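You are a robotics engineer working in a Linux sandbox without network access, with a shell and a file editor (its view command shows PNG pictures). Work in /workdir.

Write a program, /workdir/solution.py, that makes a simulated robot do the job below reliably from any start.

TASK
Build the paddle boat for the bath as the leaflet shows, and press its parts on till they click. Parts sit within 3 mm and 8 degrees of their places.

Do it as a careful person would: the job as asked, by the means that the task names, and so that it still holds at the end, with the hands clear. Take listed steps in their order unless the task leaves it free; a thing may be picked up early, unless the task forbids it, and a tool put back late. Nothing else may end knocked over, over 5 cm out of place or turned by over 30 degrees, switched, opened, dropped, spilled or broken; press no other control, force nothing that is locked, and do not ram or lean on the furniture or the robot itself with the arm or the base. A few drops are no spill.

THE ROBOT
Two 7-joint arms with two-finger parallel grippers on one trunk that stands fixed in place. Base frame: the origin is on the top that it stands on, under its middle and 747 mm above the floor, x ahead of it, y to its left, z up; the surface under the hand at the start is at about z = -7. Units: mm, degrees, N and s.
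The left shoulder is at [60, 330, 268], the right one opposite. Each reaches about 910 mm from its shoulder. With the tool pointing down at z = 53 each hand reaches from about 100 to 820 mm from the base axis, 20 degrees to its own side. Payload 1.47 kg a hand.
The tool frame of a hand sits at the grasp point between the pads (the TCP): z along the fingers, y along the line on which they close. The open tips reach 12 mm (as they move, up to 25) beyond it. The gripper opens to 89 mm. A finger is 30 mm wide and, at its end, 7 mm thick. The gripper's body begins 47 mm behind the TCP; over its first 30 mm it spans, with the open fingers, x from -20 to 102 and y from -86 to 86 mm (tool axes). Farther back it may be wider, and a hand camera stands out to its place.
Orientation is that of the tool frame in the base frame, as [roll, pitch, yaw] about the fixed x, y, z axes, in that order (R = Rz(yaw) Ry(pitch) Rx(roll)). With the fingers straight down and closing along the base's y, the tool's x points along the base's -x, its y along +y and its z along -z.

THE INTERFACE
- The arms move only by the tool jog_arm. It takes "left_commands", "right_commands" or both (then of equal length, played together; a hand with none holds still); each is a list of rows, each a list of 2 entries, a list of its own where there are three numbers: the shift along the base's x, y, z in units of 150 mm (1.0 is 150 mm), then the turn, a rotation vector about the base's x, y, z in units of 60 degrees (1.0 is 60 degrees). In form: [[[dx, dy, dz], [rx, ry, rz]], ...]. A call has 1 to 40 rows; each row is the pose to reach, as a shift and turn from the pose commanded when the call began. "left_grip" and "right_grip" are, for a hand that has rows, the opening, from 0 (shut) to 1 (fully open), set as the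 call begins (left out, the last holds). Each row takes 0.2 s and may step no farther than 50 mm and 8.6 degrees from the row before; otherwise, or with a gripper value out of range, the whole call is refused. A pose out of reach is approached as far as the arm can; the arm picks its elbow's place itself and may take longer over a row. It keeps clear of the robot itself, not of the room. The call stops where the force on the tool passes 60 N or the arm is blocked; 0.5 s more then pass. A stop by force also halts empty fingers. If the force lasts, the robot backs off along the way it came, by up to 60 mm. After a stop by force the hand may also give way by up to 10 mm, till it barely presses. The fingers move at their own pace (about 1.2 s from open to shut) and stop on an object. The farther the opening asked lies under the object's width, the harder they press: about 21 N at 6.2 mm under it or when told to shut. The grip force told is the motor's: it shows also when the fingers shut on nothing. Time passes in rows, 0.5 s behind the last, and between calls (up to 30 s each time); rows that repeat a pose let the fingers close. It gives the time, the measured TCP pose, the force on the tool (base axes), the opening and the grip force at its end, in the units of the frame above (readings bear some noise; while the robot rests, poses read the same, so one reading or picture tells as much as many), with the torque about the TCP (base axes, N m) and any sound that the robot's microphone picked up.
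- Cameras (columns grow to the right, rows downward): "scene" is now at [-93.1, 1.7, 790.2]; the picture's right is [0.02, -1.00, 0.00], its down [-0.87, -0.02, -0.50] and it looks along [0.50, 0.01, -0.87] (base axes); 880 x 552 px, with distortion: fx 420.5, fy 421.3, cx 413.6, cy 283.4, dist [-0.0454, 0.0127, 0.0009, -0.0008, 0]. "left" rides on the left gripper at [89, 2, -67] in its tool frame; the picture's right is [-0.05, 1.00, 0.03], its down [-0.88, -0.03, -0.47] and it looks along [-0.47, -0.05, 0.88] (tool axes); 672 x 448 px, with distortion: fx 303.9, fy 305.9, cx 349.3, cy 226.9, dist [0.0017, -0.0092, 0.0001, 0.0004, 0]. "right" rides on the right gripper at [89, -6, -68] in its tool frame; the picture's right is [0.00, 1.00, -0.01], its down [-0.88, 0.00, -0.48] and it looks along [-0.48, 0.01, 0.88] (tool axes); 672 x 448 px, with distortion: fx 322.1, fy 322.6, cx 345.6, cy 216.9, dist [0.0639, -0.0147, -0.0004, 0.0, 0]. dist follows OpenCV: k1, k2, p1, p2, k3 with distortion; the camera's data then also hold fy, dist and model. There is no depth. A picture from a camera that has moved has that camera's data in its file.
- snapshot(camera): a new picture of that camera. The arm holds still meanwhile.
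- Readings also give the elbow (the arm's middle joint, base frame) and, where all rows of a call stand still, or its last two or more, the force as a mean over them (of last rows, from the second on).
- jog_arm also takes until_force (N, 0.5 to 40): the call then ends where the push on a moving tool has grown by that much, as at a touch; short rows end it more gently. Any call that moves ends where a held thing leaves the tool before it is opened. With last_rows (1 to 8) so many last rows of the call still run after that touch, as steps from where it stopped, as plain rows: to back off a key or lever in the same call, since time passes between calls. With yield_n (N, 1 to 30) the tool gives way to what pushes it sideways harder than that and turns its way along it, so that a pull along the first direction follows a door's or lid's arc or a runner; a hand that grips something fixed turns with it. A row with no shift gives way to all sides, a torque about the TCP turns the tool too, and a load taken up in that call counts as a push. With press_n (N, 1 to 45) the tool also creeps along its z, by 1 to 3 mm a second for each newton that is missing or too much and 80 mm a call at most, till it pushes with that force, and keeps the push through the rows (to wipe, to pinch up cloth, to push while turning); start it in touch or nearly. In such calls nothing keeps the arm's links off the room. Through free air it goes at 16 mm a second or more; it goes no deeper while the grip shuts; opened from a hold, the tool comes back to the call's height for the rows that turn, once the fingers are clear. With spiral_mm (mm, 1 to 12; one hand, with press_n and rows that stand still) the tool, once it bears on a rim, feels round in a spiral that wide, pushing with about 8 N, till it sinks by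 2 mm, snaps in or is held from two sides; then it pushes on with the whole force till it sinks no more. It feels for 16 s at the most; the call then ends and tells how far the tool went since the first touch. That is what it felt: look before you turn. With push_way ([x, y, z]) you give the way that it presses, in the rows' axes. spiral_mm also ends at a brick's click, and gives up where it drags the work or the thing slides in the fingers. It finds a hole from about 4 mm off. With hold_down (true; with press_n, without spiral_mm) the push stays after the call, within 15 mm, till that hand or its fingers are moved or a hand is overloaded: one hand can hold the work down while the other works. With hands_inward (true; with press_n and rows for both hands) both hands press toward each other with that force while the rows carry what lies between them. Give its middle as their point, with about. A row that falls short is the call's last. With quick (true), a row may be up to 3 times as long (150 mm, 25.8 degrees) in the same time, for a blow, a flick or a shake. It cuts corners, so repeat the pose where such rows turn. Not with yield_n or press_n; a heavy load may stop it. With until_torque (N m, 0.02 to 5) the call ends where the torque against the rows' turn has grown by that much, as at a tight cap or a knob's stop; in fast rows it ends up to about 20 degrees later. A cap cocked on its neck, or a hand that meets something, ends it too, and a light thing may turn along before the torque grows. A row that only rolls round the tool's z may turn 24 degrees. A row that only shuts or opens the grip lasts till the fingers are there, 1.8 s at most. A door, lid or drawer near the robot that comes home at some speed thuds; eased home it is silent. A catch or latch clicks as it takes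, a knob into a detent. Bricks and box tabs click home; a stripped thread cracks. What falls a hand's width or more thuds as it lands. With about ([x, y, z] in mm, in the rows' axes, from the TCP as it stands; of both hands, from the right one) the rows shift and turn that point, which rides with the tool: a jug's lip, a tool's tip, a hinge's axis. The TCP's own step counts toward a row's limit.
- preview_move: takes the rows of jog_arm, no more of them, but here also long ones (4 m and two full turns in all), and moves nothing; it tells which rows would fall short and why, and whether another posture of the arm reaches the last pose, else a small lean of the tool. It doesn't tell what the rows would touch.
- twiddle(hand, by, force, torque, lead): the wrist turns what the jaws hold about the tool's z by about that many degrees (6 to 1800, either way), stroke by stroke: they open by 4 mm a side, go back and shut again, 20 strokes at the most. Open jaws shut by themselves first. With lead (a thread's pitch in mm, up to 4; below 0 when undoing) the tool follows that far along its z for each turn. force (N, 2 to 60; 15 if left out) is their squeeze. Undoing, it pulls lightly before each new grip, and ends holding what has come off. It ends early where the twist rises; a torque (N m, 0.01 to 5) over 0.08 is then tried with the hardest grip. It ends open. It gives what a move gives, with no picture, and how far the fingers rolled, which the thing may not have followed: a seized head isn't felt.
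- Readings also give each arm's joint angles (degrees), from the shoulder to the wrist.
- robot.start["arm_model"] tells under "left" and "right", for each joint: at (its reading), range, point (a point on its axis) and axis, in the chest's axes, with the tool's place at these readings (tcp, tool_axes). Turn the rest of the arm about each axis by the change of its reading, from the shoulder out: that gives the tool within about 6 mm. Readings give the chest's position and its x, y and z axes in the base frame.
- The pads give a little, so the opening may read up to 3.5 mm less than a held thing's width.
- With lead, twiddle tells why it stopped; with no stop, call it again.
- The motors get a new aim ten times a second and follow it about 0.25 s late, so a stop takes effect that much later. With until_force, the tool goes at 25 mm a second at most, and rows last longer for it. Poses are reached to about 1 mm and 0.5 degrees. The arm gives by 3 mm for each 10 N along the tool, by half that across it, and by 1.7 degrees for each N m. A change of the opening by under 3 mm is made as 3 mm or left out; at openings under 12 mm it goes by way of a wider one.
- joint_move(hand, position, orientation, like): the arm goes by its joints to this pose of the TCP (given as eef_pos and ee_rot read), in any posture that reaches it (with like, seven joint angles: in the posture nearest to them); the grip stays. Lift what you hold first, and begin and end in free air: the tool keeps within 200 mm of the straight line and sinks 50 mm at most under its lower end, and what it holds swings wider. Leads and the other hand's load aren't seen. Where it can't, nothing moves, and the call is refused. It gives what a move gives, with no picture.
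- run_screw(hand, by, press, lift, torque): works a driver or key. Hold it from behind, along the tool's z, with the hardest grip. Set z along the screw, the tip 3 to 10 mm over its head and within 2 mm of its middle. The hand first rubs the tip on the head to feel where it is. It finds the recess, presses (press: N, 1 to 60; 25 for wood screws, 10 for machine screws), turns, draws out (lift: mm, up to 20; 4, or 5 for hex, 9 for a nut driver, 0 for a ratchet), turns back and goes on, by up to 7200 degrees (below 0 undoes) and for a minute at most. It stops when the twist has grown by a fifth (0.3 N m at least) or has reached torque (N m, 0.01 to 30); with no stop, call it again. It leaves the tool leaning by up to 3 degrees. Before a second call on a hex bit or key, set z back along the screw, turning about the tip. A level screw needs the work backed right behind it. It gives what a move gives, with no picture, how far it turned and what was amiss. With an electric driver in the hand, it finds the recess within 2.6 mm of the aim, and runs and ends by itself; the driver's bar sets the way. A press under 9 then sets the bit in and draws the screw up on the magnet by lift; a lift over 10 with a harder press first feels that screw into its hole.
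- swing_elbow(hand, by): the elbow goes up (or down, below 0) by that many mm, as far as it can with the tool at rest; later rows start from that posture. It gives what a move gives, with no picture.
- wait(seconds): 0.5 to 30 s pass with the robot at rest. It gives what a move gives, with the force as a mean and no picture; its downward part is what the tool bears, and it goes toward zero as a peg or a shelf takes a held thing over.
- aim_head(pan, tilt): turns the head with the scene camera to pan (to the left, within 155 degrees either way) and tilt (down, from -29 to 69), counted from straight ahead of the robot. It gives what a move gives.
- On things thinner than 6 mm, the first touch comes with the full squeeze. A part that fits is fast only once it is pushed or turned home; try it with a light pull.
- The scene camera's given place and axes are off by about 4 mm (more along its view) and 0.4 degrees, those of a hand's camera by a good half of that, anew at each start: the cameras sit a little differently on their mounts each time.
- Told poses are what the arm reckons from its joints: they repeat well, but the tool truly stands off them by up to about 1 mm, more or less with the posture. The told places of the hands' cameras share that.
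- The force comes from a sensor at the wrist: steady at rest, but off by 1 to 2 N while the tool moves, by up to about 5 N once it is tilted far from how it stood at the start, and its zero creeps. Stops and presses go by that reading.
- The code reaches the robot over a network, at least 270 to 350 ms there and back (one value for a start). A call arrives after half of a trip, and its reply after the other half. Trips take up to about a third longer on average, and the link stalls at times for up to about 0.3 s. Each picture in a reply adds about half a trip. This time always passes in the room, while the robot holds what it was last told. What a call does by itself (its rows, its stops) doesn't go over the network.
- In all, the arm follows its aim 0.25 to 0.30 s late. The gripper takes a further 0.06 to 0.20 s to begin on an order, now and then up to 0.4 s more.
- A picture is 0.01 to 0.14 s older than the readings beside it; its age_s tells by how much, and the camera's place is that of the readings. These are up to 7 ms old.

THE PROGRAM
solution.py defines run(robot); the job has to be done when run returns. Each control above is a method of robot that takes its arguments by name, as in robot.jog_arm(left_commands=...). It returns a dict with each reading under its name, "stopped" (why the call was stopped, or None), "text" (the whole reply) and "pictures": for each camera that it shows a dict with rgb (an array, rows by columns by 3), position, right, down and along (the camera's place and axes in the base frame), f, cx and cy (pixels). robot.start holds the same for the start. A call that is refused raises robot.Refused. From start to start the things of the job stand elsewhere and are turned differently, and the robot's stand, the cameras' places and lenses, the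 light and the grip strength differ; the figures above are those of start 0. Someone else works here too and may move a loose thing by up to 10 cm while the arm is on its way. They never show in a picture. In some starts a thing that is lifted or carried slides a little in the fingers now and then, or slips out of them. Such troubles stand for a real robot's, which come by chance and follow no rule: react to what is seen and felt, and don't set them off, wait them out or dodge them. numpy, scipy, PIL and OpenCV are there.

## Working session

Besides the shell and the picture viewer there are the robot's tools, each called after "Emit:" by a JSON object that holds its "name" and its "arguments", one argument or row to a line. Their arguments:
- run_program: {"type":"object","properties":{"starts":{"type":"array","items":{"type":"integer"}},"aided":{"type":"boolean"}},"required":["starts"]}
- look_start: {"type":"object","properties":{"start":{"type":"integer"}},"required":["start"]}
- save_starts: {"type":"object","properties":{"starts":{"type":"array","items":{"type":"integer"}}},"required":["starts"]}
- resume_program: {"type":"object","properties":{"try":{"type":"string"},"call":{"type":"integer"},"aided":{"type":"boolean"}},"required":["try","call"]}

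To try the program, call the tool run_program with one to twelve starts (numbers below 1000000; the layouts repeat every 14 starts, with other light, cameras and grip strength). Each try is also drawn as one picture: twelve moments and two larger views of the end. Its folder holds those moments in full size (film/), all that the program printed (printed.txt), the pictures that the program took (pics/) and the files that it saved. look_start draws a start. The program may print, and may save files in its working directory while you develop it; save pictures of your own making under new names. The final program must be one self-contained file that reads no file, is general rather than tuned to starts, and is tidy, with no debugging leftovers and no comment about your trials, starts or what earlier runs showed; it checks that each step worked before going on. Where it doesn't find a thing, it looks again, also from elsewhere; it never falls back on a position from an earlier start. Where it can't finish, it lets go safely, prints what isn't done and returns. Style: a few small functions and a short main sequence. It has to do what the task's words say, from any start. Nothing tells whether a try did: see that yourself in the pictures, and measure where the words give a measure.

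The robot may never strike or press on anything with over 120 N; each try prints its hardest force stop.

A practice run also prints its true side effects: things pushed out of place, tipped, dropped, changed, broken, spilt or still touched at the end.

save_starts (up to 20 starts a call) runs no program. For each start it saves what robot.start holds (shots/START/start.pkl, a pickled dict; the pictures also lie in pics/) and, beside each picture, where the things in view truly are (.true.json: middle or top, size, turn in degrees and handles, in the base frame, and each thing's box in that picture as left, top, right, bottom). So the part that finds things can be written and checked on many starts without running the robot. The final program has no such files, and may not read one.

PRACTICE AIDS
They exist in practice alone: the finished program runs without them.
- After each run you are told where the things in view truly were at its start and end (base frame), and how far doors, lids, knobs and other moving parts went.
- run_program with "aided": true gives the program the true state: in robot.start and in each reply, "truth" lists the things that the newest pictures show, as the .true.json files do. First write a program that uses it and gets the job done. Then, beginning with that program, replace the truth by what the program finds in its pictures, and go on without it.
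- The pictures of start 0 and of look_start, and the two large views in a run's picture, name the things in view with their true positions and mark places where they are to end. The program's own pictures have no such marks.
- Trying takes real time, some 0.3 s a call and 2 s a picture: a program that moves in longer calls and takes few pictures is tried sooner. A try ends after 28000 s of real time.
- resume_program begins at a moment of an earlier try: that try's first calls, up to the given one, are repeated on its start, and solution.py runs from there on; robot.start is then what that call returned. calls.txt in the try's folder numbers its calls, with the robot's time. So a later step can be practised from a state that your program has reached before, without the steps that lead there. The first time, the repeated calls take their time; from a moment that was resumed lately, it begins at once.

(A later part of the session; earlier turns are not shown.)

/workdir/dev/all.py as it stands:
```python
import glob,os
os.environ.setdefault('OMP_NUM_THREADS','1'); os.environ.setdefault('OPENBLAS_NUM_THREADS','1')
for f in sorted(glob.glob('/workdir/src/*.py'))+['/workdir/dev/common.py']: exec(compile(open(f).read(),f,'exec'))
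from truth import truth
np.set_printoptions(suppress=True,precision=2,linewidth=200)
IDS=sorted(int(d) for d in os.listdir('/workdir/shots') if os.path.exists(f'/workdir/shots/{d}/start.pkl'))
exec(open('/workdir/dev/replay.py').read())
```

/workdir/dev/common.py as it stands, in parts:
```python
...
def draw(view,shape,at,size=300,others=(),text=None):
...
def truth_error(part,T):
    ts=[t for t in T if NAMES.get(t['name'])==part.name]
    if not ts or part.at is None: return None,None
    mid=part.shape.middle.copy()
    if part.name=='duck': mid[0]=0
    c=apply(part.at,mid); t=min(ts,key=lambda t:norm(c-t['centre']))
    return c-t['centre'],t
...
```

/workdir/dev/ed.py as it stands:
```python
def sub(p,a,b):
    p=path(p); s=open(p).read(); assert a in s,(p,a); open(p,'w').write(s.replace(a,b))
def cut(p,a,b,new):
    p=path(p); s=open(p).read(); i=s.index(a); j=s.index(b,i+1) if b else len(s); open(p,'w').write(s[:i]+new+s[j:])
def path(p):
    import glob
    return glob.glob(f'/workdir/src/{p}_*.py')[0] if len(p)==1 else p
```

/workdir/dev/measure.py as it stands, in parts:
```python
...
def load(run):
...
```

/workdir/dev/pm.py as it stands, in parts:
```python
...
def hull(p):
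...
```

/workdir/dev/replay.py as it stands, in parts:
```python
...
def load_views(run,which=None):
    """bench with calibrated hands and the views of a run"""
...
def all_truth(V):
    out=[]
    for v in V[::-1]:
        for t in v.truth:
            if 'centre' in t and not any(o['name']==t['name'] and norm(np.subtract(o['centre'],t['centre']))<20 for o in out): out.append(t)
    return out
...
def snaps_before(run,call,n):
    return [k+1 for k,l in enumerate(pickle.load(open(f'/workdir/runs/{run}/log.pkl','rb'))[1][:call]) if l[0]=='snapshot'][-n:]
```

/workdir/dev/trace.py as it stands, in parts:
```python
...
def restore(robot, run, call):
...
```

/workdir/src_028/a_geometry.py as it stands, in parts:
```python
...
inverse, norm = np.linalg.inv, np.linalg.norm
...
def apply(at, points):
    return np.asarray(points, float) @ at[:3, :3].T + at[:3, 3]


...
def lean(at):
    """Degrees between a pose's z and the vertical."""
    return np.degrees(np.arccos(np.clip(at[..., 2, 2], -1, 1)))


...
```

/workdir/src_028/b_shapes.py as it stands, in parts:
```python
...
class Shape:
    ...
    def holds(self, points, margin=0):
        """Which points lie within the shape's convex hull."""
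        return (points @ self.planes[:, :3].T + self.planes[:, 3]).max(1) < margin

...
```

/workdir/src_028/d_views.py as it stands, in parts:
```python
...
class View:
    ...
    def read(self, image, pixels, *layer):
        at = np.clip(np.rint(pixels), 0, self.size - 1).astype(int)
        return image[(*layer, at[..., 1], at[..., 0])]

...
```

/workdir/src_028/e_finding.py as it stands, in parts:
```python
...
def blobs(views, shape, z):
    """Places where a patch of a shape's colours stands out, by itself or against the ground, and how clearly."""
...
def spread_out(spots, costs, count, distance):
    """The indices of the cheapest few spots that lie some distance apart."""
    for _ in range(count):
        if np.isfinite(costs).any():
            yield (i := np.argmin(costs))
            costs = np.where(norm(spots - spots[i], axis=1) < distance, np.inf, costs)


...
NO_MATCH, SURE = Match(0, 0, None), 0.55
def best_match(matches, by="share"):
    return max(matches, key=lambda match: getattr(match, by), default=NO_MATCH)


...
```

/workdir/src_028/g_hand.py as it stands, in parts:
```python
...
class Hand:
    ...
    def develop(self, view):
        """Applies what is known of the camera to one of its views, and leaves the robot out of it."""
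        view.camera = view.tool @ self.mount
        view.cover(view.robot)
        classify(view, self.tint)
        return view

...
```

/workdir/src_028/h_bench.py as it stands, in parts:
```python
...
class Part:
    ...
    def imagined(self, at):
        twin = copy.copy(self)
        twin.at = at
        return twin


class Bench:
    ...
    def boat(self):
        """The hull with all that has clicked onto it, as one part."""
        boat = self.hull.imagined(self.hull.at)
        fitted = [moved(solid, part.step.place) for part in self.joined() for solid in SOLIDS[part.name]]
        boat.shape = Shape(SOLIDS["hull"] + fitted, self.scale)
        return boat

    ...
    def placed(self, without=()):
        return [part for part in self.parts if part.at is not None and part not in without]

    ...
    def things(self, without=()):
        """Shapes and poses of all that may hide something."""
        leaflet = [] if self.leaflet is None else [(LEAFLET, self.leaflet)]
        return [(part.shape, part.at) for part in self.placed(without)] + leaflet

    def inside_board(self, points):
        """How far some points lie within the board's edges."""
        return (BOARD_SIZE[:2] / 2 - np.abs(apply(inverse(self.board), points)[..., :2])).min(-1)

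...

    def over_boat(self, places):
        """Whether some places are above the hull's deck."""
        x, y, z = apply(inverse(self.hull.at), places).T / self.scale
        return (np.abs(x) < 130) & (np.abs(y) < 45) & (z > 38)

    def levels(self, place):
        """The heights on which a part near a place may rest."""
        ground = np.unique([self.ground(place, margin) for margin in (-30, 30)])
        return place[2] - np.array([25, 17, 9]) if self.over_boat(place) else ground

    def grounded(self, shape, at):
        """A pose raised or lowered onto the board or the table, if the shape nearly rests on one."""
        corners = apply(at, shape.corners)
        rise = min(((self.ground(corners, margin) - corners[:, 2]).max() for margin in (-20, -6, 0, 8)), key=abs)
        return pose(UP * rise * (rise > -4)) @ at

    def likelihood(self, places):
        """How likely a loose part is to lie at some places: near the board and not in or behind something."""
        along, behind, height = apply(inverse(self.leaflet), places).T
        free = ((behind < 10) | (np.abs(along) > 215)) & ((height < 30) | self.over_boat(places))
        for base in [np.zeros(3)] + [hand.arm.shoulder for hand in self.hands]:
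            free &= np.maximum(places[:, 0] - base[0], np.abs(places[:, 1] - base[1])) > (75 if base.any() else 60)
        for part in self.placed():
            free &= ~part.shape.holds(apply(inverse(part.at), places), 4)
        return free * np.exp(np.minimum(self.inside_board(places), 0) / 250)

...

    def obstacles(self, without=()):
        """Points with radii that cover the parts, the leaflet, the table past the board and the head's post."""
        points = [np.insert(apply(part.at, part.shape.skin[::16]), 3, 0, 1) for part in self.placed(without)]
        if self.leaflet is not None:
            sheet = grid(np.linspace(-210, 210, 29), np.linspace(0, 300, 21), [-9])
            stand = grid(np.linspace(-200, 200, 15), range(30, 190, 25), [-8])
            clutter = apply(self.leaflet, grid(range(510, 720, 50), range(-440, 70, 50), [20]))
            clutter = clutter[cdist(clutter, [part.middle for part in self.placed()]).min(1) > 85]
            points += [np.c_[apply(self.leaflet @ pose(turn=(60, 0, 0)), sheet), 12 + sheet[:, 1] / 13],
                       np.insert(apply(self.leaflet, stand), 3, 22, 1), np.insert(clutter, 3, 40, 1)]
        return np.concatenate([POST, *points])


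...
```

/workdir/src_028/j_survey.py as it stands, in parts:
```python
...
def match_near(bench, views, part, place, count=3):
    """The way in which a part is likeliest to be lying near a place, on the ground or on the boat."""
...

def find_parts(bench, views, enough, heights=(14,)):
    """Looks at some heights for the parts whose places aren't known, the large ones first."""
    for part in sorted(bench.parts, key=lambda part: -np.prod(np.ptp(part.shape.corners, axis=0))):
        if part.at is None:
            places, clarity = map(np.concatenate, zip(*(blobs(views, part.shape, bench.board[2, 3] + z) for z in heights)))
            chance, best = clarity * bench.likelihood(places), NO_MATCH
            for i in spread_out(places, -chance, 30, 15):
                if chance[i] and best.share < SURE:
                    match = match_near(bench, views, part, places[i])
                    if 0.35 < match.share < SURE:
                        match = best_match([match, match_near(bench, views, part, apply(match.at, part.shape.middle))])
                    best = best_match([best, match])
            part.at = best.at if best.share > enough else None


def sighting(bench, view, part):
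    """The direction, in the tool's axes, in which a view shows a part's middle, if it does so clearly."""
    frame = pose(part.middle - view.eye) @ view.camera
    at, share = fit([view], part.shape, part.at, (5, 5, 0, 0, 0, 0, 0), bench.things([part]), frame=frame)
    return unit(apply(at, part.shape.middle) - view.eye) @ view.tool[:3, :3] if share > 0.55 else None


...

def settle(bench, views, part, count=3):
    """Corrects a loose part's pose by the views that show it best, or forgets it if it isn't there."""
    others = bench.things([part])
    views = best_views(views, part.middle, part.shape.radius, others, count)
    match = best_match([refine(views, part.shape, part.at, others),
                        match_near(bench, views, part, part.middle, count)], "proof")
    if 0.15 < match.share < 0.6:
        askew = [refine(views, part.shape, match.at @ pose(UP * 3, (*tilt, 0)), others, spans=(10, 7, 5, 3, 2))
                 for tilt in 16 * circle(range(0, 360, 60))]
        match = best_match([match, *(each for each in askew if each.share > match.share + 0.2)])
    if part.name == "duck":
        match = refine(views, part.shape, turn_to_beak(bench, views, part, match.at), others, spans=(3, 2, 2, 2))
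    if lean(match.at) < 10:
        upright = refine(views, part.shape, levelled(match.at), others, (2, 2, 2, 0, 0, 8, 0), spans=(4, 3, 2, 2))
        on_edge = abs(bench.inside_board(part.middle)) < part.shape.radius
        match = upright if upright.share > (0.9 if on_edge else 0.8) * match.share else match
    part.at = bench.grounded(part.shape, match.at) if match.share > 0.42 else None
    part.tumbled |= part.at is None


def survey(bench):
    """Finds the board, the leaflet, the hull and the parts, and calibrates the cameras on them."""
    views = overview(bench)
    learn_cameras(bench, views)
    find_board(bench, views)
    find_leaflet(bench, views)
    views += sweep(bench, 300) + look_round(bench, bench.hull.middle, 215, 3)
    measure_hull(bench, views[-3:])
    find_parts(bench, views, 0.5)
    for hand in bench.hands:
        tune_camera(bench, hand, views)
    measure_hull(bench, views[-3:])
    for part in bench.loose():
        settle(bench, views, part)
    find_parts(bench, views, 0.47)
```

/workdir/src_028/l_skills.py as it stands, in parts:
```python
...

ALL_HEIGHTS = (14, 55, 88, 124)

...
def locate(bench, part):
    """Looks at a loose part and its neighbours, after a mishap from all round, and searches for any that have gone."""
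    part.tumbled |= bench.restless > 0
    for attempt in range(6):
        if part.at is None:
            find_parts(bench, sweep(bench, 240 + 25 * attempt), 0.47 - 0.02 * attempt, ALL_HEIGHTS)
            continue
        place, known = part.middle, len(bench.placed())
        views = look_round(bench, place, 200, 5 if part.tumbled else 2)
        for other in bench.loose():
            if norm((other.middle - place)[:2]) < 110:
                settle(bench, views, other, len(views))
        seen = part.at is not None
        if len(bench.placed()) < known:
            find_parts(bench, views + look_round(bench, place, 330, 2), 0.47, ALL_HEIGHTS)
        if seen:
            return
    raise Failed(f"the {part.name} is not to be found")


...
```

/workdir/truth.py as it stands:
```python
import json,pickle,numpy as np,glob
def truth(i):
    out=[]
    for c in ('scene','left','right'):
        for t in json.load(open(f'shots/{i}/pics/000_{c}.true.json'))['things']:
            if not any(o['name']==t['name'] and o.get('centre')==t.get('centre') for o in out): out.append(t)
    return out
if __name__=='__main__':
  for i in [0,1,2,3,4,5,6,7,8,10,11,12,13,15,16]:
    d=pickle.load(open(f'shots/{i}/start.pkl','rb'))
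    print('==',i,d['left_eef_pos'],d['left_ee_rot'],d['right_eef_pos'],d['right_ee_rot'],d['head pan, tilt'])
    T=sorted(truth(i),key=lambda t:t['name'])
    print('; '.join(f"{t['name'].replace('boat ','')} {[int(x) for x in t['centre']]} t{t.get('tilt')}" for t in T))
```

View /workdir/v/a.png

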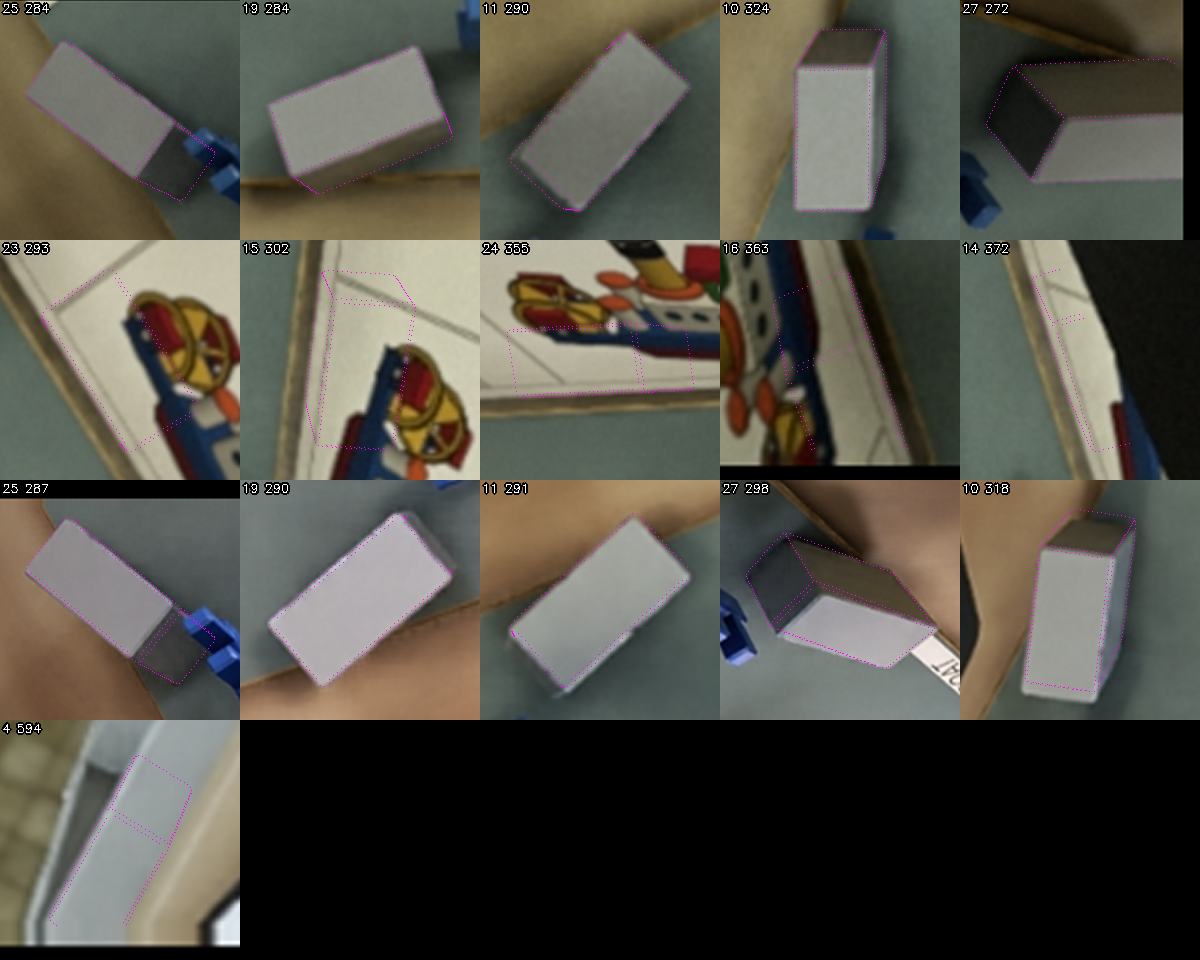

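```bash
cd /workdir && python3 - <<'E'
exec(open('dev/ed.py').read())
# --- ranking of matches
cut('j','def find_parts','def sighting','''def find_parts(bench, views, enough, heights=(14,)):
    """Looks at some heights for the parts whose places aren't known, the large ones first."""
    for part in sorted(bench.parts, key=lambda part: -np.prod(np.ptp(part.shape.corners, axis=0))):
        if part.at is None:
            match = search(bench, views, part, np.add(heights, bench.board[2, 3]))
            part.at = match.at if match.share > enough else None


''')
sub('j','def find_parts','''def search(bench, views, part, levels):
    """The most credible match for a part among the patches of its colours on some levels."""
    places, clarity = map(np.concatenate, zip(*(blobs(views, part.shape, z) for z in levels)))
    chance, best, most = clarity * bench.likelihood(places), NO_MATCH, 0
    for i in spread_out(places, -chance, 30, 15):
        if chance[i] and best.share < SURE:
            match = match_near(bench, views, part, places[i])
            if 0.35 < match.share < SURE:
                match = best_match([match, match_near(bench, views, part, apply(match.at, part.shape.middle))])
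            if (credit := match.share * match.proof * chance[i] ** 0.25) > most:
                best, most = match, credit
    return best


def find_parts''')
sub('j','def settle(bench, views, part, count=3):','def settle(bench, views, part, count, enough):')
sub('j','if match.share > 0.42 else None','if match.share > enough else None')
sub('j','''    part.tumbled |= part.at is None
''','')
sub('j','        settle(bench, views, part)\n','        settle(bench, views, part, 3, SURE)\n')
sub('l','''                settle(bench, views, other, len(views))
''','''                settle(bench, views, other, len(views), 0.42)
                other.tumbled |= other.at is None
''')
# --- on the boat, behind the leaflet
cut('h','    def over_boat','    def grounded','''    def over_boat(self, places):
        """Whether some places are in or above the hull."""
        x, y, z = apply(inverse(self.hull.at), places).T / self.scale
        return (np.abs(x) < 130) & (np.abs(y) < 45) & (z > 25)

    def levels(self, place):
        """The heights on which a part near a place may rest."""
        ground = np.unique([self.ground(place, margin) for margin in (-30, 30)])
        return place[2] - np.array([33, 25, 17, 9]) if self.over_boat(place) else ground

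''')
cut('h','    def likelihood','    def obstacles','''    def vacant(self, points, margin, without=()):
        """Whether some points are outside the robot's feet and the parts, and not behind the leaflet."""
        along, behind, height = apply(inverse(self.leaflet), points).T
        free = (behind < 0.6 * height) | (np.abs(along) > 215)
        for base in [np.zeros(3)] + [hand.arm.shoulder for hand in self.hands]:
            free &= np.maximum(points[:, 0] - base[0], np.abs(points[:, 1] - base[1])) > 45 + 4 * margin
        for part in self.placed(without):
            free &= ~part.shape.holds(apply(inverse(part.at), points), margin) | (part is self.hull) & self.over_boat(points)
        return free

    def likelihood(self, places):
        """How likely a loose part is to lie at some places: near the board, on the ground or on the boat."""
        borne = (places[:, 2] < self.board[2, 3] + 25) | self.over_boat(places)
        return borne * self.vacant(places, 4) * np.exp(np.minimum(self.inside_board(places), 0) / 250)

''')
E
git diff --no-index src_028/h_bench.py src/h_bench.py | head -80; grep -n "taken" src/*.py
```

```text
src/j_survey.py:104:        return not bench.taken(part, at) and best_views(near, apply(at, part.shape.middle), part.shape.radius, others)
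src/l_skills.py:129:    """Returns a held part to where it was taken or, if it has slipped out, notes it on the ground below."""bash: git: command not found
```

```bash
cd /workdir && python3 - <<'E'
exec(open('dev/ed.py').read())
cut('h','    def vacant','    def obstacles','''    def behind_leaflet(self, points):
        along, behind, height = apply(inverse(self.leaflet), points).T
        return (behind > 0.5 * height + 4) & (np.abs(along) < 215)

    def likelihood(self, places):
        """How likely a loose part is to lie at some places: near the board and not in or behind something."""
        aboard = self.over_boat(places)
        free = ~self.behind_leaflet(places) & ((places[:, 2] < self.board[2, 3] + 25) | aboard)
        for base in [np.zeros(3)] + [hand.arm.shoulder for hand in self.hands]:
            free &= np.maximum(places[:, 0] - base[0], np.abs(places[:, 1] - base[1])) > (75 if base.any() else 60)
        for part in self.placed():
            free &= ~part.shape.holds(apply(inverse(part.at), places), 4) | (aboard & (part is self.hull))
        return free * np.exp(np.minimum(self.inside_board(places), 0) / 250)

    def taken(self, part, at):
        """Whether a part in some pose would be inside another one or behind the leaflet."""
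        skin = apply(at, part.shape.skin)
        beside = [part, self.hull] if self.over_boat(skin.mean(0)) else [part]
        inside = [other.shape.holds(apply(inverse(other.at), skin)) for other in self.placed(beside)]
        return np.mean([self.behind_leaflet(skin), *inside], axis=1).max() > 0.2

''')
sub('l','ALL_HEIGHTS = (14, 55, 88, 124)','ALL_HEIGHTS = (14, 36, 62, 94, 126)')
E
cat > dev/t76.py <<'E'
# the whole survey again from a run's recorded views
exec(open('dev/all.py').read())
for run in sys.argv[1:]:
    S=pickle.load(open(f'runs/{run}/states.pkl','rb')); c0=min(S); t0=time.time()
    b,V=load_views(run,range(len(snaps_before(run,c0,99))))
    overview=lambda b:V[:10]; sweep=lambda b,d:[v.hand.develop(v) for v in V[10:-3]]; look_round=lambda *a:[v.hand.develop(v) for v in V[-3:]]
    _s=search; calls=[]
    def search(b,v,p,l):
        m=_s(b,v,p,l); calls.append((p.name,m.share)); return m
    survey(b); search=_s; T=all_truth(V); out=[]
    for p in b.parts[1:]:
        e,t=truth_error(p,T)
        if e is None: out.append(p.name+(' LOST' if p.at is None else ' no truth'))
        elif norm(e)>2.8 or abs(lean(p.at)-t['tilt'])>7: out.append(f"{p.name} {e.round(1)} L{lean(p.at):.0f}/{t['tilt']}")
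    print(run,f'{time.time()-t0:.0f}s',out,'weak',[f'{n}{s:.2f}' for n,s in calls[:15] if s<SURE],'again',[f'{n}{s:.2f}' for n,s in calls[15:]],flush=True)
E
(python3 dev/t76.py 028_start32 027_start46 028_start0 028_start1 028_start21 027_start30 027_start33 027_start38 027_start39 027_start40 > /tmp/a.txt 2>&1 &) ; tail -42 runs/027_start30/trace.txt | cut -c1-200
```

```text
162    aim [479.4 -18.1  77.6] True
164      jog r [ -0.4  -0.2 -16.3] [-0.   0.1 -0.2] -> [479.7 -18.1  78.1] F [-0.1  0.   0.3] 49.6  
165    follow_held cabin 0.63 [-0.2  0.   0.1] [-0.  0. -0.] err [0.6 0.6 1. ] lean 0/0
165    fit_boat 0.47 [47, 47] [-0.5 -0.8  0. ] [-0.   0.   0.1] err [ 0.1 -0.8  1.4] lean 0/0
165    astray [-0.8 -0.7 -0.4] True
166      jog r [ 0.  0. -2.] [0. 0. 0.] -> [479.9 -17.9  78. ] F [-0.9 -0.6  3.3] 49.6  
167      jog r [-0.8 -0.8 -3.2] [-0.1  0.3  0. ] -> [480.  -17.8  77.8] F [-2.  -1.2  8.5] 49.6  
168      jog r [-1.4 -1.2 -2.9] [-0.1  0.3  0. ] -> [480.1 -17.7  77.7] F [-0.6 -0.3 11.5] 49.6  
174    fit_boat 0.76 [76, 76] [ 0.9 -0.1  0. ] [0.  0.  0.1] err [ 0.9 -0.9  1.4] lean 0/0
174    HOME
178      jog r [-0. -0. -8.] [0 0 0] -> [478.9 -15.2  94.6] F [-0.6  0.1  0.7] 0.0  stopped in row 6 (right hand): the force
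179      jog r [ 0.  0. -2.] [0. 0. 0.] -> [479.1 -15.   94.5] F [-1.4 -0.5  3.5] 0.0  
180      jog r [-0.8 -0.8 -3.2] [0. 0. 0.] -> [479.2 -15.   94.3] F [-2.1 -0.8  8.2] 0.0  
181      jog r [-1.9 -1.4 -5.1] [-0.2  0.1 -0. ] -> [478.8 -15.1  93. ] F [-1.6 -1.2 14.1] 0.0 snap 
184 CHECKPOINT wheel
188 TAKE wheel right cost 8 (0,0) lean 10/0 w 41.1 [755.9 -44.9  32.7] L0 -> [453.9  79.4  14.1] L10 t 401.1
190    grip_part wheel 0.71 [ 0.6 -0.1 -0. ] [0. 0. 0.] err [ 0.5 -1.   1.7] lean 0/0
198 FAILED the right arm is held up ['__enter__', 'holding', 'travel', 'swing']
207    fit_boat 0.59 [59, 59] [0.6 0.6 0. ] [ 0.   0.  -0.3] err [ 0.6 -0.3  1.4] lean 0/0
207 CHECKPOINT wheel
218    settle wheel 0.25 [ 1.8  0.9 -0. ] [1.4 0.9 0.4] err [-3.3 -2.1 -4. ] lean 8/0
218    settle wheel 0.37 [2.4 4.1 1.1] [10.7 -8.8 -0.7] err [ 2.1 -0.6  0.2] lean 5/0
218    settle wheel 0.24 [ 3.3 -3.7  1.5] [-4.1 -6.2  1.3] err [-1.   3.  -2.3] lean 28/0
218    settle wheel 0.15 [ 6.2 -3.   2. ] [-3.4 -9.6 -1.7] err [-5.8  1.8 -2.8] lean 32/0
218    settle wheel 0.17 [-2.3  3.   0.3] [ 7.   5.3 -0.5] err [-10.2  -3.7  -1.1] lean 12/0
218    settle wheel 0.15 [1.3 3.1 0.6] [ 3.6 -2.9  3.5] err [-4.9 -7.4 -0.9] lean 14/0
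218    settle wheel 0.25 [ 2.6 -0.4  1. ] [ 0.1 -5.4 -0.5] err [ 1.9 -7.2  0.1] lean 5/0
218    settle wheel 0.22 [ 1.3  0.3 -0.3] [0.  0.  0.3] err [-1.2 -5.5 -4. ] lean 0/0
392 FAILED the wheel is not to be found ['persist', 'mount', 'locate']
396    fit_boat 0.53 [53, 53] [-0.4  0.2  0. ] [ 0.   0.  -0.3] err [ 0.2 -0.2  1.4] lean 0/0
396 CHECKPOINT wheel
601 FAILED the wheel is not to be found ['persist', 'mount', 'locate']
605    fit_boat 0.53 [53, 53] [0.1 0.  0. ] [0. 0. 0.] err [ 0.2 -0.1  1.4] lean 0/0
605 CHECKPOINT wheel
810 FAILED the wheel is not to be found ['persist', 'mount', 'locate']
814    fit_boat 0.53 [53, 53] [ 0.1 -0.1  0. ] [ 0.  0. -0.] err [ 0.3 -0.2  1.4] lean 0/0
814 CHECKPOINT wheel
1019 FAILED the wheel is not to be found ['persist', 'mount', 'locate']
1023    fit_boat 0.55 [55, 55] [-0.1 -0.1  0. ] [ 0.  0. -0.] err [ 0.2 -0.3  1.4] lean 0/0
1023 CHECKPOINT wheel
1228 FAILED the wheel is not to be found ['persist', 'mount', 'locate']
1228 FAILED the wheel is not to be found ['<module>', 'go', 'run', 'persist']
```

```bash
cd /workdir && cat > dev/t77.py <<'E'
# the wheel that fell into its slots
exec(open('dev/all.py').read())
run='027_start30'; n0=len(snaps_before(run,207,999)); n1=len(snaps_before(run,224,999)); n2=len(snaps_before(run,258,999))
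b,V=load_views(run,range(n0,n2)); restore(b,run,207)
for v in V: v.hand.develop(v)
p=b.parts[3]; T=all_truth(V); print(len(V),n1-n0,[t for t in T if 'wheel' in t['name']][0]['centre'],p.middle); was=p.at; p.at=None
_m=match_near
def match_near(b,v,p,place,*a):
    t0=time.time(); m=_m(b,v,p,place,*a); print('  ',place.round(),round(m.share,2),m.at is not None and truth_error(p.imagined(m.at),T)[0].round(1),round(time.time()-t0)); return m
for vs in (V[:n1-n0],V[n1-n0:]):
    m=search(b,vs,p,np.add(ALL_HEIGHTS,b.board[2,3])); print(m.share)
cv2.imwrite('v/a.png',np.hstack([draw(v,p.shape,m.at,300,b.things([p])) for v in V[:5]]))
E
timeout 550 python3 dev/t77.py; cat /tmp/a.txt
```

```text
21 7 [458.0, 86.0, 37.0] [452.58  83.68  32.85]
   [460.  84.  43.] 0.63 [ 0.9 -0.7  0.7] 2
0.6291537265210182
   [440.  92.  69.] 0.29 [-14.1   0.6  18.6] 2
   [456.  84.  43.] 0.63 [ 1.5 -1.2  0.6] 2
0.628837653556792
```

```bash
cd /workdir && grep -h "fit_boat" runs/027_*/trace.txt runs/022_*/trace.txt | awk '{print $3}' | sort -n | uniq -c | head -30 | tr '\n' ';'; echo; grep -n -B2 -A12 "SPIRAL" runs/027_start40/trace.txt | cut -c1-200 | head -70
```

```text
      1 0.08;      1 0.09;      2 0.10;      1 0.12;      1 0.13;      3 0.14;      2 0.15;      2 0.17;      1 0.19;      1 0.20;      1 0.21;      1 0.28;      2 0.30;      1 0.32;      1 0.33;      1 0.34;      2 0.35;      1 0.36;      5 0.37;      3 0.38;      2 0.39;      1 0.40;      3 0.41;      1 0.42;      2 0.43;      4 0.44;      3 0.45;      2 0.46;      6 0.47;      3 0.48;
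36-143    aim [565.   48.9  80. ] True
37-145      jog r [  0.   -0.4 -16.2] [-0.  0. -0.] -> [565.6  49.7  85.7] F [ 0.5 -0.6  0.3] 54.2  stopped in row 11 (right hand): the forc
38:146 SPIRAL [562.6  51.5  85.2] [-0.5 -2.1  8.9] 17.399999999999977  ''
39-148      jog r [ 4.1 -1.4 10.6] [ 0.1 -0.2 -0.2] -> [565.7  48.7 103. ] F [ 0.3 -0.1 -0.4] 54.2  
40-149    follow_held cabin 0.62 [-0.1 -0.   0.1] [ 0. -0. -0.] err [-0.1  0.4 -0. ] lean 0/0
41-149    fit_boat 0.37 [37, 37] [0. 0. 0.] [0. 0. 0.] err [ 2.  -5.3 -0. ] lean 0/0
42-149    aim [565.  49.  80.] False
43-149 FAILED the boat has moved ['mount', 'fit_on', 'slide_on']
44-162    fit_boat 0.66 [66, 66] [-2.1  5.5  0. ] [ 0.   0.  -0.3] err [-0.   0.1 -0. ] lean 0/0
45-162 CHECKPOINT cabin
46-173 TAKE cabin right cost 5 (0,0) lean 0/0 w 54.5 [406.  158.2  24.9] L0 -> [563.   54.2  41.3] L0 t 395.1
47-175    grip_part cabin 0.62 [ 0.3 -0.3  0. ] [ 0.  0. -0.] err [ 0.3 -0.1 -0.1] lean 0/0
48-183    follow_held cabin 0.59 [-0.3 -0.3  0.3] [ 0.  -0.   0.2] err [ 0.3  0.5 -0.5] lean 0/0
49-183    fit_boat 0.64 [64, 64] [-0.2  0.3  0. ] [ 0.   0.  -0.2] err [-0.2  0.4 -0. ] lean 0/0
50-184      jog r [ -0.1   1.4 -51.8] [ 0.1 -0.2 -0. ] -> [562.9  55.  101.6] F [ 1.   0.1 -0.4] 54.9  
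--
53-185    aim [563.   51.9  79.5] True
54-187      jog r [  0.3  -1.  -16.6] [ 0.1 -0.2  0.1] -> [563.3  51.8  85.5] F [ 0.5 -0.2  0.6] 54.9  stopped in row 12 (right hand): the forc
55:188 SPIRAL [562.9  55.   84.8] [-0.9 -1.5  8.4] 17.399999999999977  ''
56-190      jog r [ 0.4 -2.1 10.7] [-0.  -0.1 -0.1] -> [563.1  52.3 103.3] F [ 0.8  0.  -0.2] 54.9  
57-191    follow_held cabin 0.63 [-0.1 -0.   0.1] [-0. -0. -0.] err [ 0.2  0.2 -0.6] lean 0/1
58-191    fit_boat 0.37 [36, 37] [0. 0. 0.] [0. 0. 0.] err [-0.4 -7.5 -0. ] lean 0/0
59-191    aim [563.   52.   79.6] False
60-191 FAILED the boat has moved ['mount', 'fit_on', 'slide_on']
61-204    fit_boat 0.63 [44, 63] [0.8 7.7 0. ] [0.  0.  0.3] err [ 0.4  0.3 -0. ] lean 0/0
62-204 CHECKPOINT cabin
63-215 TAKE cabin left cost 5 (0,0) lean 0/0 w 54.5 [405.6 157.8  24.9] L0 -> [563.4  59.3  41.3] L0 t 502.5
64-220    grip_part cabin 0.70 [0.3 0.1 0. ] [0. 0. 0.] err [-0.1 -0.1 -0.1] lean 0/0
65-228    follow_held cabin 0.64 [-0.4 -0.1 -0. ] [ 0.  -0.  -0.1] err [0.2 0.1 1. ] lean 0/0
66-228    fit_boat 0.78 [78, 78] [0.2 0.4 0. ] [ 0.   0.  -0.1] err [ 0.6  0.7 -0. ] lean 0/0
67-229      jog l [  0.5   0.9 -52.1] [ 0.   0.  -0.3] -> [563.9  60.4 101.4] F [-0.2 -0.1  0.2] 54.9  
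--
115-324    aim [518.1 -56.5  77.5] True
116-326      jog r [ 0.8  0.2 -9.6] [ 0.  -0.   0.4] -> [518.5 -56.6  81.6] F [0.8 0.1 0.4] 27.6  stopped in row 7 (right hand): the force
117:327 SPIRAL [518.8 -56.1  76.5] [0.6 0.  2.2] 2.6000000000000227 snap ''
118-333    fit_boat 0.61 [61, 61] [0.1 0.1 0. ] [0.  0.  0.9] err [-0.5 -0.4 -0. ] lean 0/0
119-336 CHECKPOINT clip
120-342    settle duck 0.86 [-0.4  0.1 -2.4] [-0.5  0.5 -0.3] err [-0.5  0.4  0.6] lean 98/98
121-342 TAKE clip left cost 29 (12,0) lean 10/10 w 16.5 [798.2 254.8  12. ] L0 -> [389.3 112.3   4.3] L0 t 752.3
122-345    grip_part clip 0.87 [0.6 0.1 0. ] [0. 0. 0.] err [0.8 0.9 0. ] lean 0/0
123-354    follow_held clip 0.86 [-0.4 -0.   0.1] [-0. -0. -0.] err [-0.3  0.3  0.1] lean 0/0
124-364 TAKE clip right cost 19 (0,6) lean 0/0 w 27.8 [390.  111.9  12. ] L0 -> [597.  -59.   45.5] L0 t 799.9
125-369    grip_part clip 0.80 [-0.4  0.2  0. ] [0. 0. 0.] err [-0.4  0.   0. ] lean 0/0
126-377    follow_held clip 0.70 [-0.1  0.   0.3] [ 0. -0.  0.] err [ 0.1 -0.2 -0.6] lean 1/1
127-377    fit_boat 0.60 [60, 60] [0.5 0.3 0. ] [0.  0.  0.1] err [ 0.  -0.1 -0. ] lean 0/0
128-382      jog l [-0. -0. -8.] [0 0 0] -> [568.2 144.9  65.5] F [-0.3  0.3  1.2] 0.0  stopped in row 6 (left hand): the force 
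129-383      jog l [ 0.  0. -2.] [0. 0. 0.] -> [568.8 144.7  65.5] F [-0.3  0.6  3.5] 0.0  
--
136-388    aim [606.7 -59.1  76.9] True
137-390      jog r [ 0.7  0.6 -8.4] [ 0.   0.1 -0.1] -> [607.6 -59.2  80.2] F [ 0.9 -0.2  0.9] 27.6  stopped in row 6 (right hand): the force
138:391 SPIRAL [607.3 -59.2  75.6] [ 0.4 -0.1  1.8] 2.5 snap ''
139-397    fit_boat 0.59 [58, 59] [-0.1 -0.5  0. ] [0.  0.  0.7] err [ 0.4  0.2 -0. ] lean 0/0
140-400 CHECKPOINT vent
141-406 TAKE vent left cost 48 (14,5) lean 14/70 w 23.5 [657.6 254.4  14.9] L84 -> [358.7  42.8   4.3] L0 t 881.9
142-408    grip_part vent 0.79 [-0.4 -0.1  0. ] [-0. -0.  0.] err [-0.8  0.3 -0.1] lean 84/83
143-417    follow_held vent 0.66 [-0.9 -0.2  0.7] [-0. -0. -0.] err [-0.1  0.7 -1. ] lean 0/1
144-427    settle vent 0.79 [ 0.6 -1.  -0.9] [-0.5 -0.  -0. ] err [ 0.  -0.4 -0.1] lean 0/0
145-427 TAKE vent right cost 12 (0,3) lean 0/0 w 23.5 [360.   41.7  21.8] L0 -> [542.8  -5.5  41.3] L0 t 924.0
146-432    grip_part vent 0.72 [ 0.1 -0.4  0. ] [0. 0. 0.] err [ 0.1 -0.7  0.8] lean 0/0
147-440    follow_held vent 0.83 [-0.8 -0.4  0.8] [-0. -0. -0.] err [-0.2  0.4 -0.6] lean 0/0
148-440    fit_boat 0.65 [65, 65] [-0.5  0.5  0. ] [ 0.  0. -0.] err [-0.1  0.8 -0. ] lean 0/0
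149-441      jog r [ -0.6   1.  -56. ] [-0.  -0.1  0.1] -> [541.7  -6.9  98.5] F [0.8 0.3 0.5] 23.2  
150-442    follow_held vent 0.73 [-0.3 -0.1  0.1] [0. 0. 0.] err [ 0.   0.5 -0.6] lean 0/0
--
152-442    aim [542.4  -6.8  80.5] True
153-444      jog r [ -0.3  -0.7 -11.1] [ 0.1  0.4 -0.3] -> [543.   -6.5  86.1] F [ 0.6 -0.1  0.7] 23.2  stopped in row 7 (right hand): the force
154:445 SPIRAL [540.9  -4.9  81. ] [2.  1.4 7.4] 17.899999999999977  ''
155-446 FAILED the vent has turned in the fingers ['take_aim', 'follow_held', 'follow_held']
156-446    follow_held vent 0.33 [0. 0. 0.] [0. 0. 0.] err [-0.4 -0.2 -0.9] lean 1/0
157-459    fit_boat 0.63 [63, 63] [-3.3 -1.9  0. ] [ 0.   0.  -1.4] err [-0.4 -0.3 -0. ] lean 0/0
```

```bash
cd /workdir && sed -n '/CHECKPOINT clip/,$p' runs/027_start38/trace.txt | cut -c1-170 | head -90; cat /tmp/a.txt
```

```text
257 CHECKPOINT clip
261 TAKE clip right cost 19 (0,4) lean 0/0 w 26.7 [227.5  86.6  12.3] L0 -> [348.5  64.4  44.8] L0 t 617.4
266    grip_part clip 0.87 [ 1.1 -0.2  0. ] [0. 0. 0.] err [1.6 0.4 0.3] lean 0/0
274    follow_held clip 0.85 [-0.4 -0.2  0.3] [ 0. -0. -0.] err [ 0.8  0.4 -0.2] lean 0/0
274    fit_boat 0.62 [62, 62] [0.7 0.3 0. ] [ 0.  -0.   0.1] err [1.  0.2 0.6] lean 0/0
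278      jog l [-0. -0. -8.] [0 0 0] -> [380.3 260.3  64.5] F [-0.7  0.4  1.9] 0.0  stopped in row 6 (left hand): the force 
279      jog l [ 0.  0. -2.] [0. 0. 0.] -> [381.5 260.2  64.2] F [0.6 0.4 4.7] 0.0  
280      jog l [-2.6  0.3 -3.2] [ 0.3  0.8 -0. ] -> [380.4 260.2  64.3] F [-2.   1.1 13.8] 0.0  
281      jog l [-2.1  0.5 -3.2] [ 0.2 -0.  -0. ] -> [380.  259.9  64.1] F [-2.8 -0.2 19.1] 0.0  
282      jog r [  0.8  -0.4 -59.1] [0.  0.1 0.4] -> [338.8  64.   93.3] F [0.4 0.1 0.2] 27.0  
283    follow_held clip 0.86 [-0.1 -0.1  0.2] [ 0. -0. -0.] err [ 0.1 -0.3 -0.7] lean 0/0
283    fit_boat 0.19 [19, 19] [0. 0. 0.] [0. 0. 0.] err [-3.   1.2  0.6] lean 0/0
283    aim [338.8  64.2  77.7] False
285      jog r [ 0.  0. -9.] [ 0.1  0.1 -0.1] -> [338.7  64.   78.3] F [0.4 0.  0. ] 27.0  
286    follow_held clip 0.84 [-0.2 -0.   0.2] [-0.  0.  0.] err [ 0.2  0.2 -0.9] lean 0/0
286    fit_boat 0.10 [10, 8] [0. 0. 0.] [0. 0. 0.] err [-7.   1.2  0.6] lean 0/0
286    astray [ 0.4  0.2 -0.4] False
287      jog r [ 0.  0. -2.] [0. 0. 0.] -> [339.   64.3  75.8] F [ 0.2  0.  -0.1] 27.0  
288      jog r [-0.9 -0.8 -3.2] [0. 0. 0.] -> [338.   63.8  72.7] F [0.4 0.  0.1] 27.0  
289      jog r [ 0.5 -0.4 -5.1] [-0.2 -0.   0. ] -> [337.9  62.3  67.5] F [ 0.5  0.1 -0.1] 27.0  
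290      jog r [ 1.2  2.1 -7. ] [-0.1 -0.   0. ] -> [338.9  65.4  60.3] F [0.4 0.  0.1] 27.0  
291      jog r [ 0.1 -1.6 -7. ] [-0.3 -0.   0. ] -> [339.8  64.3  53.7] F [ 0.4  0.1 -0.1] 27.0  
292      jog r [-1.2 -0.6 -7. ] [ 0.1 -0.5 -0. ] -> [338.1  62.7  47.1] F [ 0.2 -0.1  0. ] 27.0  
293      jog r [ 0.6  1.3 -7. ] [ 0.2  0.3 -0. ] -> [339.   64.9  40.1] F [ 0.3  0.  -0.2] 27.0  
294      jog r [-0.3 -1.  -7. ] [-0.2 -0.   0. ] -> [339.7  65.1  37. ] F [-0.6 -0.4  7.1] 27.0  
295      jog r [-1.3 -1.5 -7. ] [-0.3  0.3  0. ] -> [340.1  65.6  36.9] F [-2.1 -3.9 19. ] 27.0  
301    fit_boat 0.10 [10, 10] [0. 0. 0.] [0. 0. 0.] err [-12.    2.2   0.6] lean 0/0
301    HOME
306      jog r [ 0.  0. -2.] [0. 0. 0.] -> [349.8  65.   77.4] F [ 0.4 -0.2  0. ] 0.0  
307      jog r [ 0.5 -0.3 -3.2] [0. 0. 0.] -> [350.1  64.   73.8] F [0.5 0.1 0. ] 0.0  
308      jog r [ 0.3  1.5 -5.1] [ 0.  -0.   0.2] -> [351.1  66.   68.6] F [ 0.7 -0.1  0. ] 0.0  
309      jog r [-1.2 -1.1 -7. ] [ 0.5  0.3 -0.4] -> [349.3  64.8  61.8] F [0.5 0.  0. ] 0.0  
310      jog r [ 0.9  0.2 -7. ] [ 0.1 -0.  -0.5] -> [350.2  64.4  55.7] F [ 0.2 -0.1  0.2] 0.0  
311      jog r [-0.1  0.7 -7. ] [0.  0.1 0.1] -> [350.5  65.2  47.7] F [0.5 0.1 0. ] 0.0  
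312      jog r [-0.5 -0.1 -7. ] [-0.5 -0.3  0.1] -> [350.1  66.6  43.2] F [ 0.3 -0.1  3.8] 0.0  
313      jog r [-0.2 -1.9 -7. ] [-0.2  0.1  0.1] -> [350.5  67.   43. ] F [-2.5 -1.2 15.4] 0.0  
314      jog r [-1.1 -2.8 -7. ] [-0.1  0.2 -0.1] -> [350.5  66.9  42.9] F [-3.4 -1.4 26.4] 0.0  
322      jog r [ 0.  0. -2.] [0. 0. 0.] -> [350.   65.3  77.2] F [0.5 0.  0.2] 0.0  
323      jog r [ 0.5 -0.6 -3.2] [0. 0. 0.] -> [350.2  63.9  73.7] F [0.6 0.1 0.2] 0.0  
324      jog r [ 0.5  1.8 -5.1] [0. 0. 0.] -> [351.1  66.1  69.4] F [0.5 0.1 0.2] 0.0  
325      jog r [-0.8 -0.9 -7. ] [0. 0. 0.] -> [350.2  65.3  61.7] F [0.7 0.3 0.2] 0.0  
326      jog r [ 0.2 -0.2 -7. ] [0. 0. 0.] -> [350.2  65.3  55.1] F [ 0.5 -0.1  0.3] 0.0  
327      jog r [ 0.1 -0.3 -7. ] [0. 0. 0.] -> [351.3  64.5  47.4] F [0.6 0.1 0.2] 0.0  
328      jog r [-1.2  0.7 -7. ] [0. 0. 0.] -> [349.9  65.6  43.4] F [ 0.2 -0.5  3.7] 0.0  
329      jog r [ 0.2 -0.6 -7. ] [-0.1  0.1 -0. ] -> [350.7  67.3  43.1] F [-2.  -2.8 15.7] 0.0  
330      jog r [-1.1 -3.1 -7. ] [-0.4  0.  -0. ] -> [351.   67.6  43. ] F [-3.4 -2.9 26.5] 0.0  
333 FAILED the clip doesn't click ['mount', 'fit_on', 'press_home']
342    fit_boat 0.14 [14, 14] [0. 0. 0.] [0. 0. 0.] err [-15.1   2.2   0.6] lean 0/0
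342    fit_boat 0.17 [15, 17] [0. 0. 0.] [0. 0. 0.] err [-15.1   2.2   0.6] lean 0/0
350    fit_boat 0.68 [68, 68] [ 0.1 -0.   0. ] [0.  0.  0.1] err [0.4 0.7 0.6] lean 0/0
350 CHECKPOINT clip
364    settle clip 0.01 [ 2.2  2.5 -0. ] [ 1.7 -3.2  1.6] err [-2.8 -3.  40.2] lean 3/0
364 TAKE clip right cost 20 (0,5) lean 0/0 w 26.7 [354.1  69.9  12.3] L0 -> [387.2  59.   44.4] L0 t 809.2
366    grip_part clip 0.82 [0.6 0.2 0. ] [ 0.  0. -0.] err [0.7 0.1 0.3] lean 0/0
374    follow_held clip 0.86 [-0.4 -0.2  0.3] [-0. -0. -0.] err [ 0.4  0.  -0.4] lean 1/0
374    fit_boat 0.64 [64, 64] [0.4 0.1 0. ] [ 0.   0.  -0.2] err [0.8 0.8 0.6] lean 0/0
378      jog l [-0. -0. -8.] [0 0 0] -> [379.3 256.7  64.3] F [0.2 0.2 0.9] 0.0  stopped in row 5 (left hand): the force 
379      jog l [ 0.  0. -2.] [0. 0. 0.] -> [379.6 256.7  64.2] F [-1.7  0.5  5.9] 0.0  
380      jog l [-1.5  0.1 -3.2] [ 0.1 -0.3 -0. ] -> [380.1 256.7  64. ] F [-2.8  1.  12.3] 0.0  
381      jog l [-3.2  0.3 -3.6] [ 0.  -0.2 -0. ] -> [379.9 256.8  64.1] F [ 2.   1.  17.6] 0.0  
382      jog r [  1.2   0.6 -58.5] [-0.2  0.3 -0.1] -> [376.8  56.5  92.9] F [0.5 0.1 0.2] 27.0  
383    follow_held clip 0.85 [-0.1 -0.1  0.2] [-0.  0. -0.] err [ 0.8  0.3 -0.7] lean 1/0
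383    fit_boat 0.45 [45, 45] [ 0.7 -0.3  0. ] [0.  0.  0.1] err [1.5 0.5 0.6] lean 0/0
383    aim [378.4  56.4  77.2] True
385      jog r [-0.3 -0.3 -9.7] [ 0.  -0.1  0. ] -> [378.9  57.   81.9] F [0.5 0.1 0.1] 27.0  stopped in row 6 (right hand): the force
386 SPIRAL [380.5  55.4  77.7] [1.  3.3 6.4] 17.399999999999977  ''
387    follow_held clip 0.42 [-0.2 -0.   0.1] [ 0. -0. -0.] err [ 0.2 -0.5 -0.2] lean 1/1
387    fit_boat 0.47 [46, 47] [ 3.7 -1.   0. ] [ 0.   0.  -0.5] err [1.1 0.5 0.6] lean 0/0
387    astray [ 0.6  0.3 -0.5] True
388      jog r [ 0.  0. -2.] [0. 0. 0.] -> [380.9  55.   77.7] F [-1.2  0.9 11. ] 27.0  
389      jog r [-1.9  0.1 -3.2] [ 0.2 -1.  -2.6] -> [379.6  55.   76.8] F [-0.3  0.2 14.6] 27.0  
390      jog r [ 0.  -0.  -2.9] [-0.3  1.1  1. ] -> [380.5  55.5  77.2] F [-2.1 -2.8 21.3] 27.0  
396    fit_boat 0.62 [61, 62] [ 0.  -0.2  0. ] [0.  0.  0.1] err [1.2 0.3 0.6] lean 0/0
396    HOME
400      jog r [-0. -0. -8.] [0 0 0] -> [391.1  58.   84.3] F [0.3 0.  0.6] 0.0  stopped in row 5 (right hand): the force
401      jog r [ 0.  0. -2.] [0. 0. 0.] -> [391.2  58.2  84.2] F [0.6 0.  3.4] 0.0  
402      jog r [-0.1 -0.5 -3.2] [-0.1  0.3  0. ] -> [391.3  58.8  83.9] F [-1.  -1.8  8.7] 0.0  
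403      jog r [-0.9 -2.6 -5.1] [ 0.2 -0.1  0. ] -> [391.3  58.3  83.5] F [-1.5  0.1 15.1] 0.0  
404      jog r [-1.5 -2.6 -7. ] [-0.6  0.3 -0.2] -> [391.5  58.   83.1] F [-2.8 -0.9 24.1] 0.0  
405      jog r [-2.3 -2.5 -7. ] [-0.8  0.5 -0.2] -> [391.6  57.8  82.1] F [-1.8  0.  32.6] 0.0  
406      jog r [-2.4 -2.1 -7. ] [-0.7  0.2 -0.2] -> [391.2  57.4  81. ] F [-2.7 -2.1 41.9] 0.0 snap 
412 CHECKPOINT clip
418    settle flag 0.00 [ 0.7 -0.6 -0.1] [ 0.5  0.4 -0.6] err [-29.4  -0.7  14.2] lean 89/90
418    settle flag 0.65 [-0.5 -2.5  0.1] [ 9.9 20.1 16.3] err [-7.  -1.6 16.7] lean 84/90
418    settle flag 0.60 [ 0.5 -2.9 -2. ] [11.5 -2.1  7.1] err [-10.2  -0.1  13.6] lean 92/90
418    settle flag 0.60 [ 0.7 -2.9 -1.6] [11.9 -3.7 -7. ] err [-10.7  -0.2  14. ] lean 93/90
418    settle flag 0.57 [-0.  -3.   0.1] [ -0.   -0.4 -15.6] err [-10.8  -0.6  16.2] lean 90/90
418    settle flag 0.63 [-0.9 -2.7  2.6] [-7.7 19.9 -2.7] err [-8.1 -1.8 19.4] lean 83/90
418    settle flag 0.35 [-0.6 -2.3 -0.1] [-0.9 -0.5 -3. ] err [-9.6 -3.  18.4] lean 77/90
418 TAKE clip right cost 20 (0,5) lean 0/0 w 26.7 [515.3  72.7  12.3] L0 -> [456.   71.   44.4] L0 t 924.2
```

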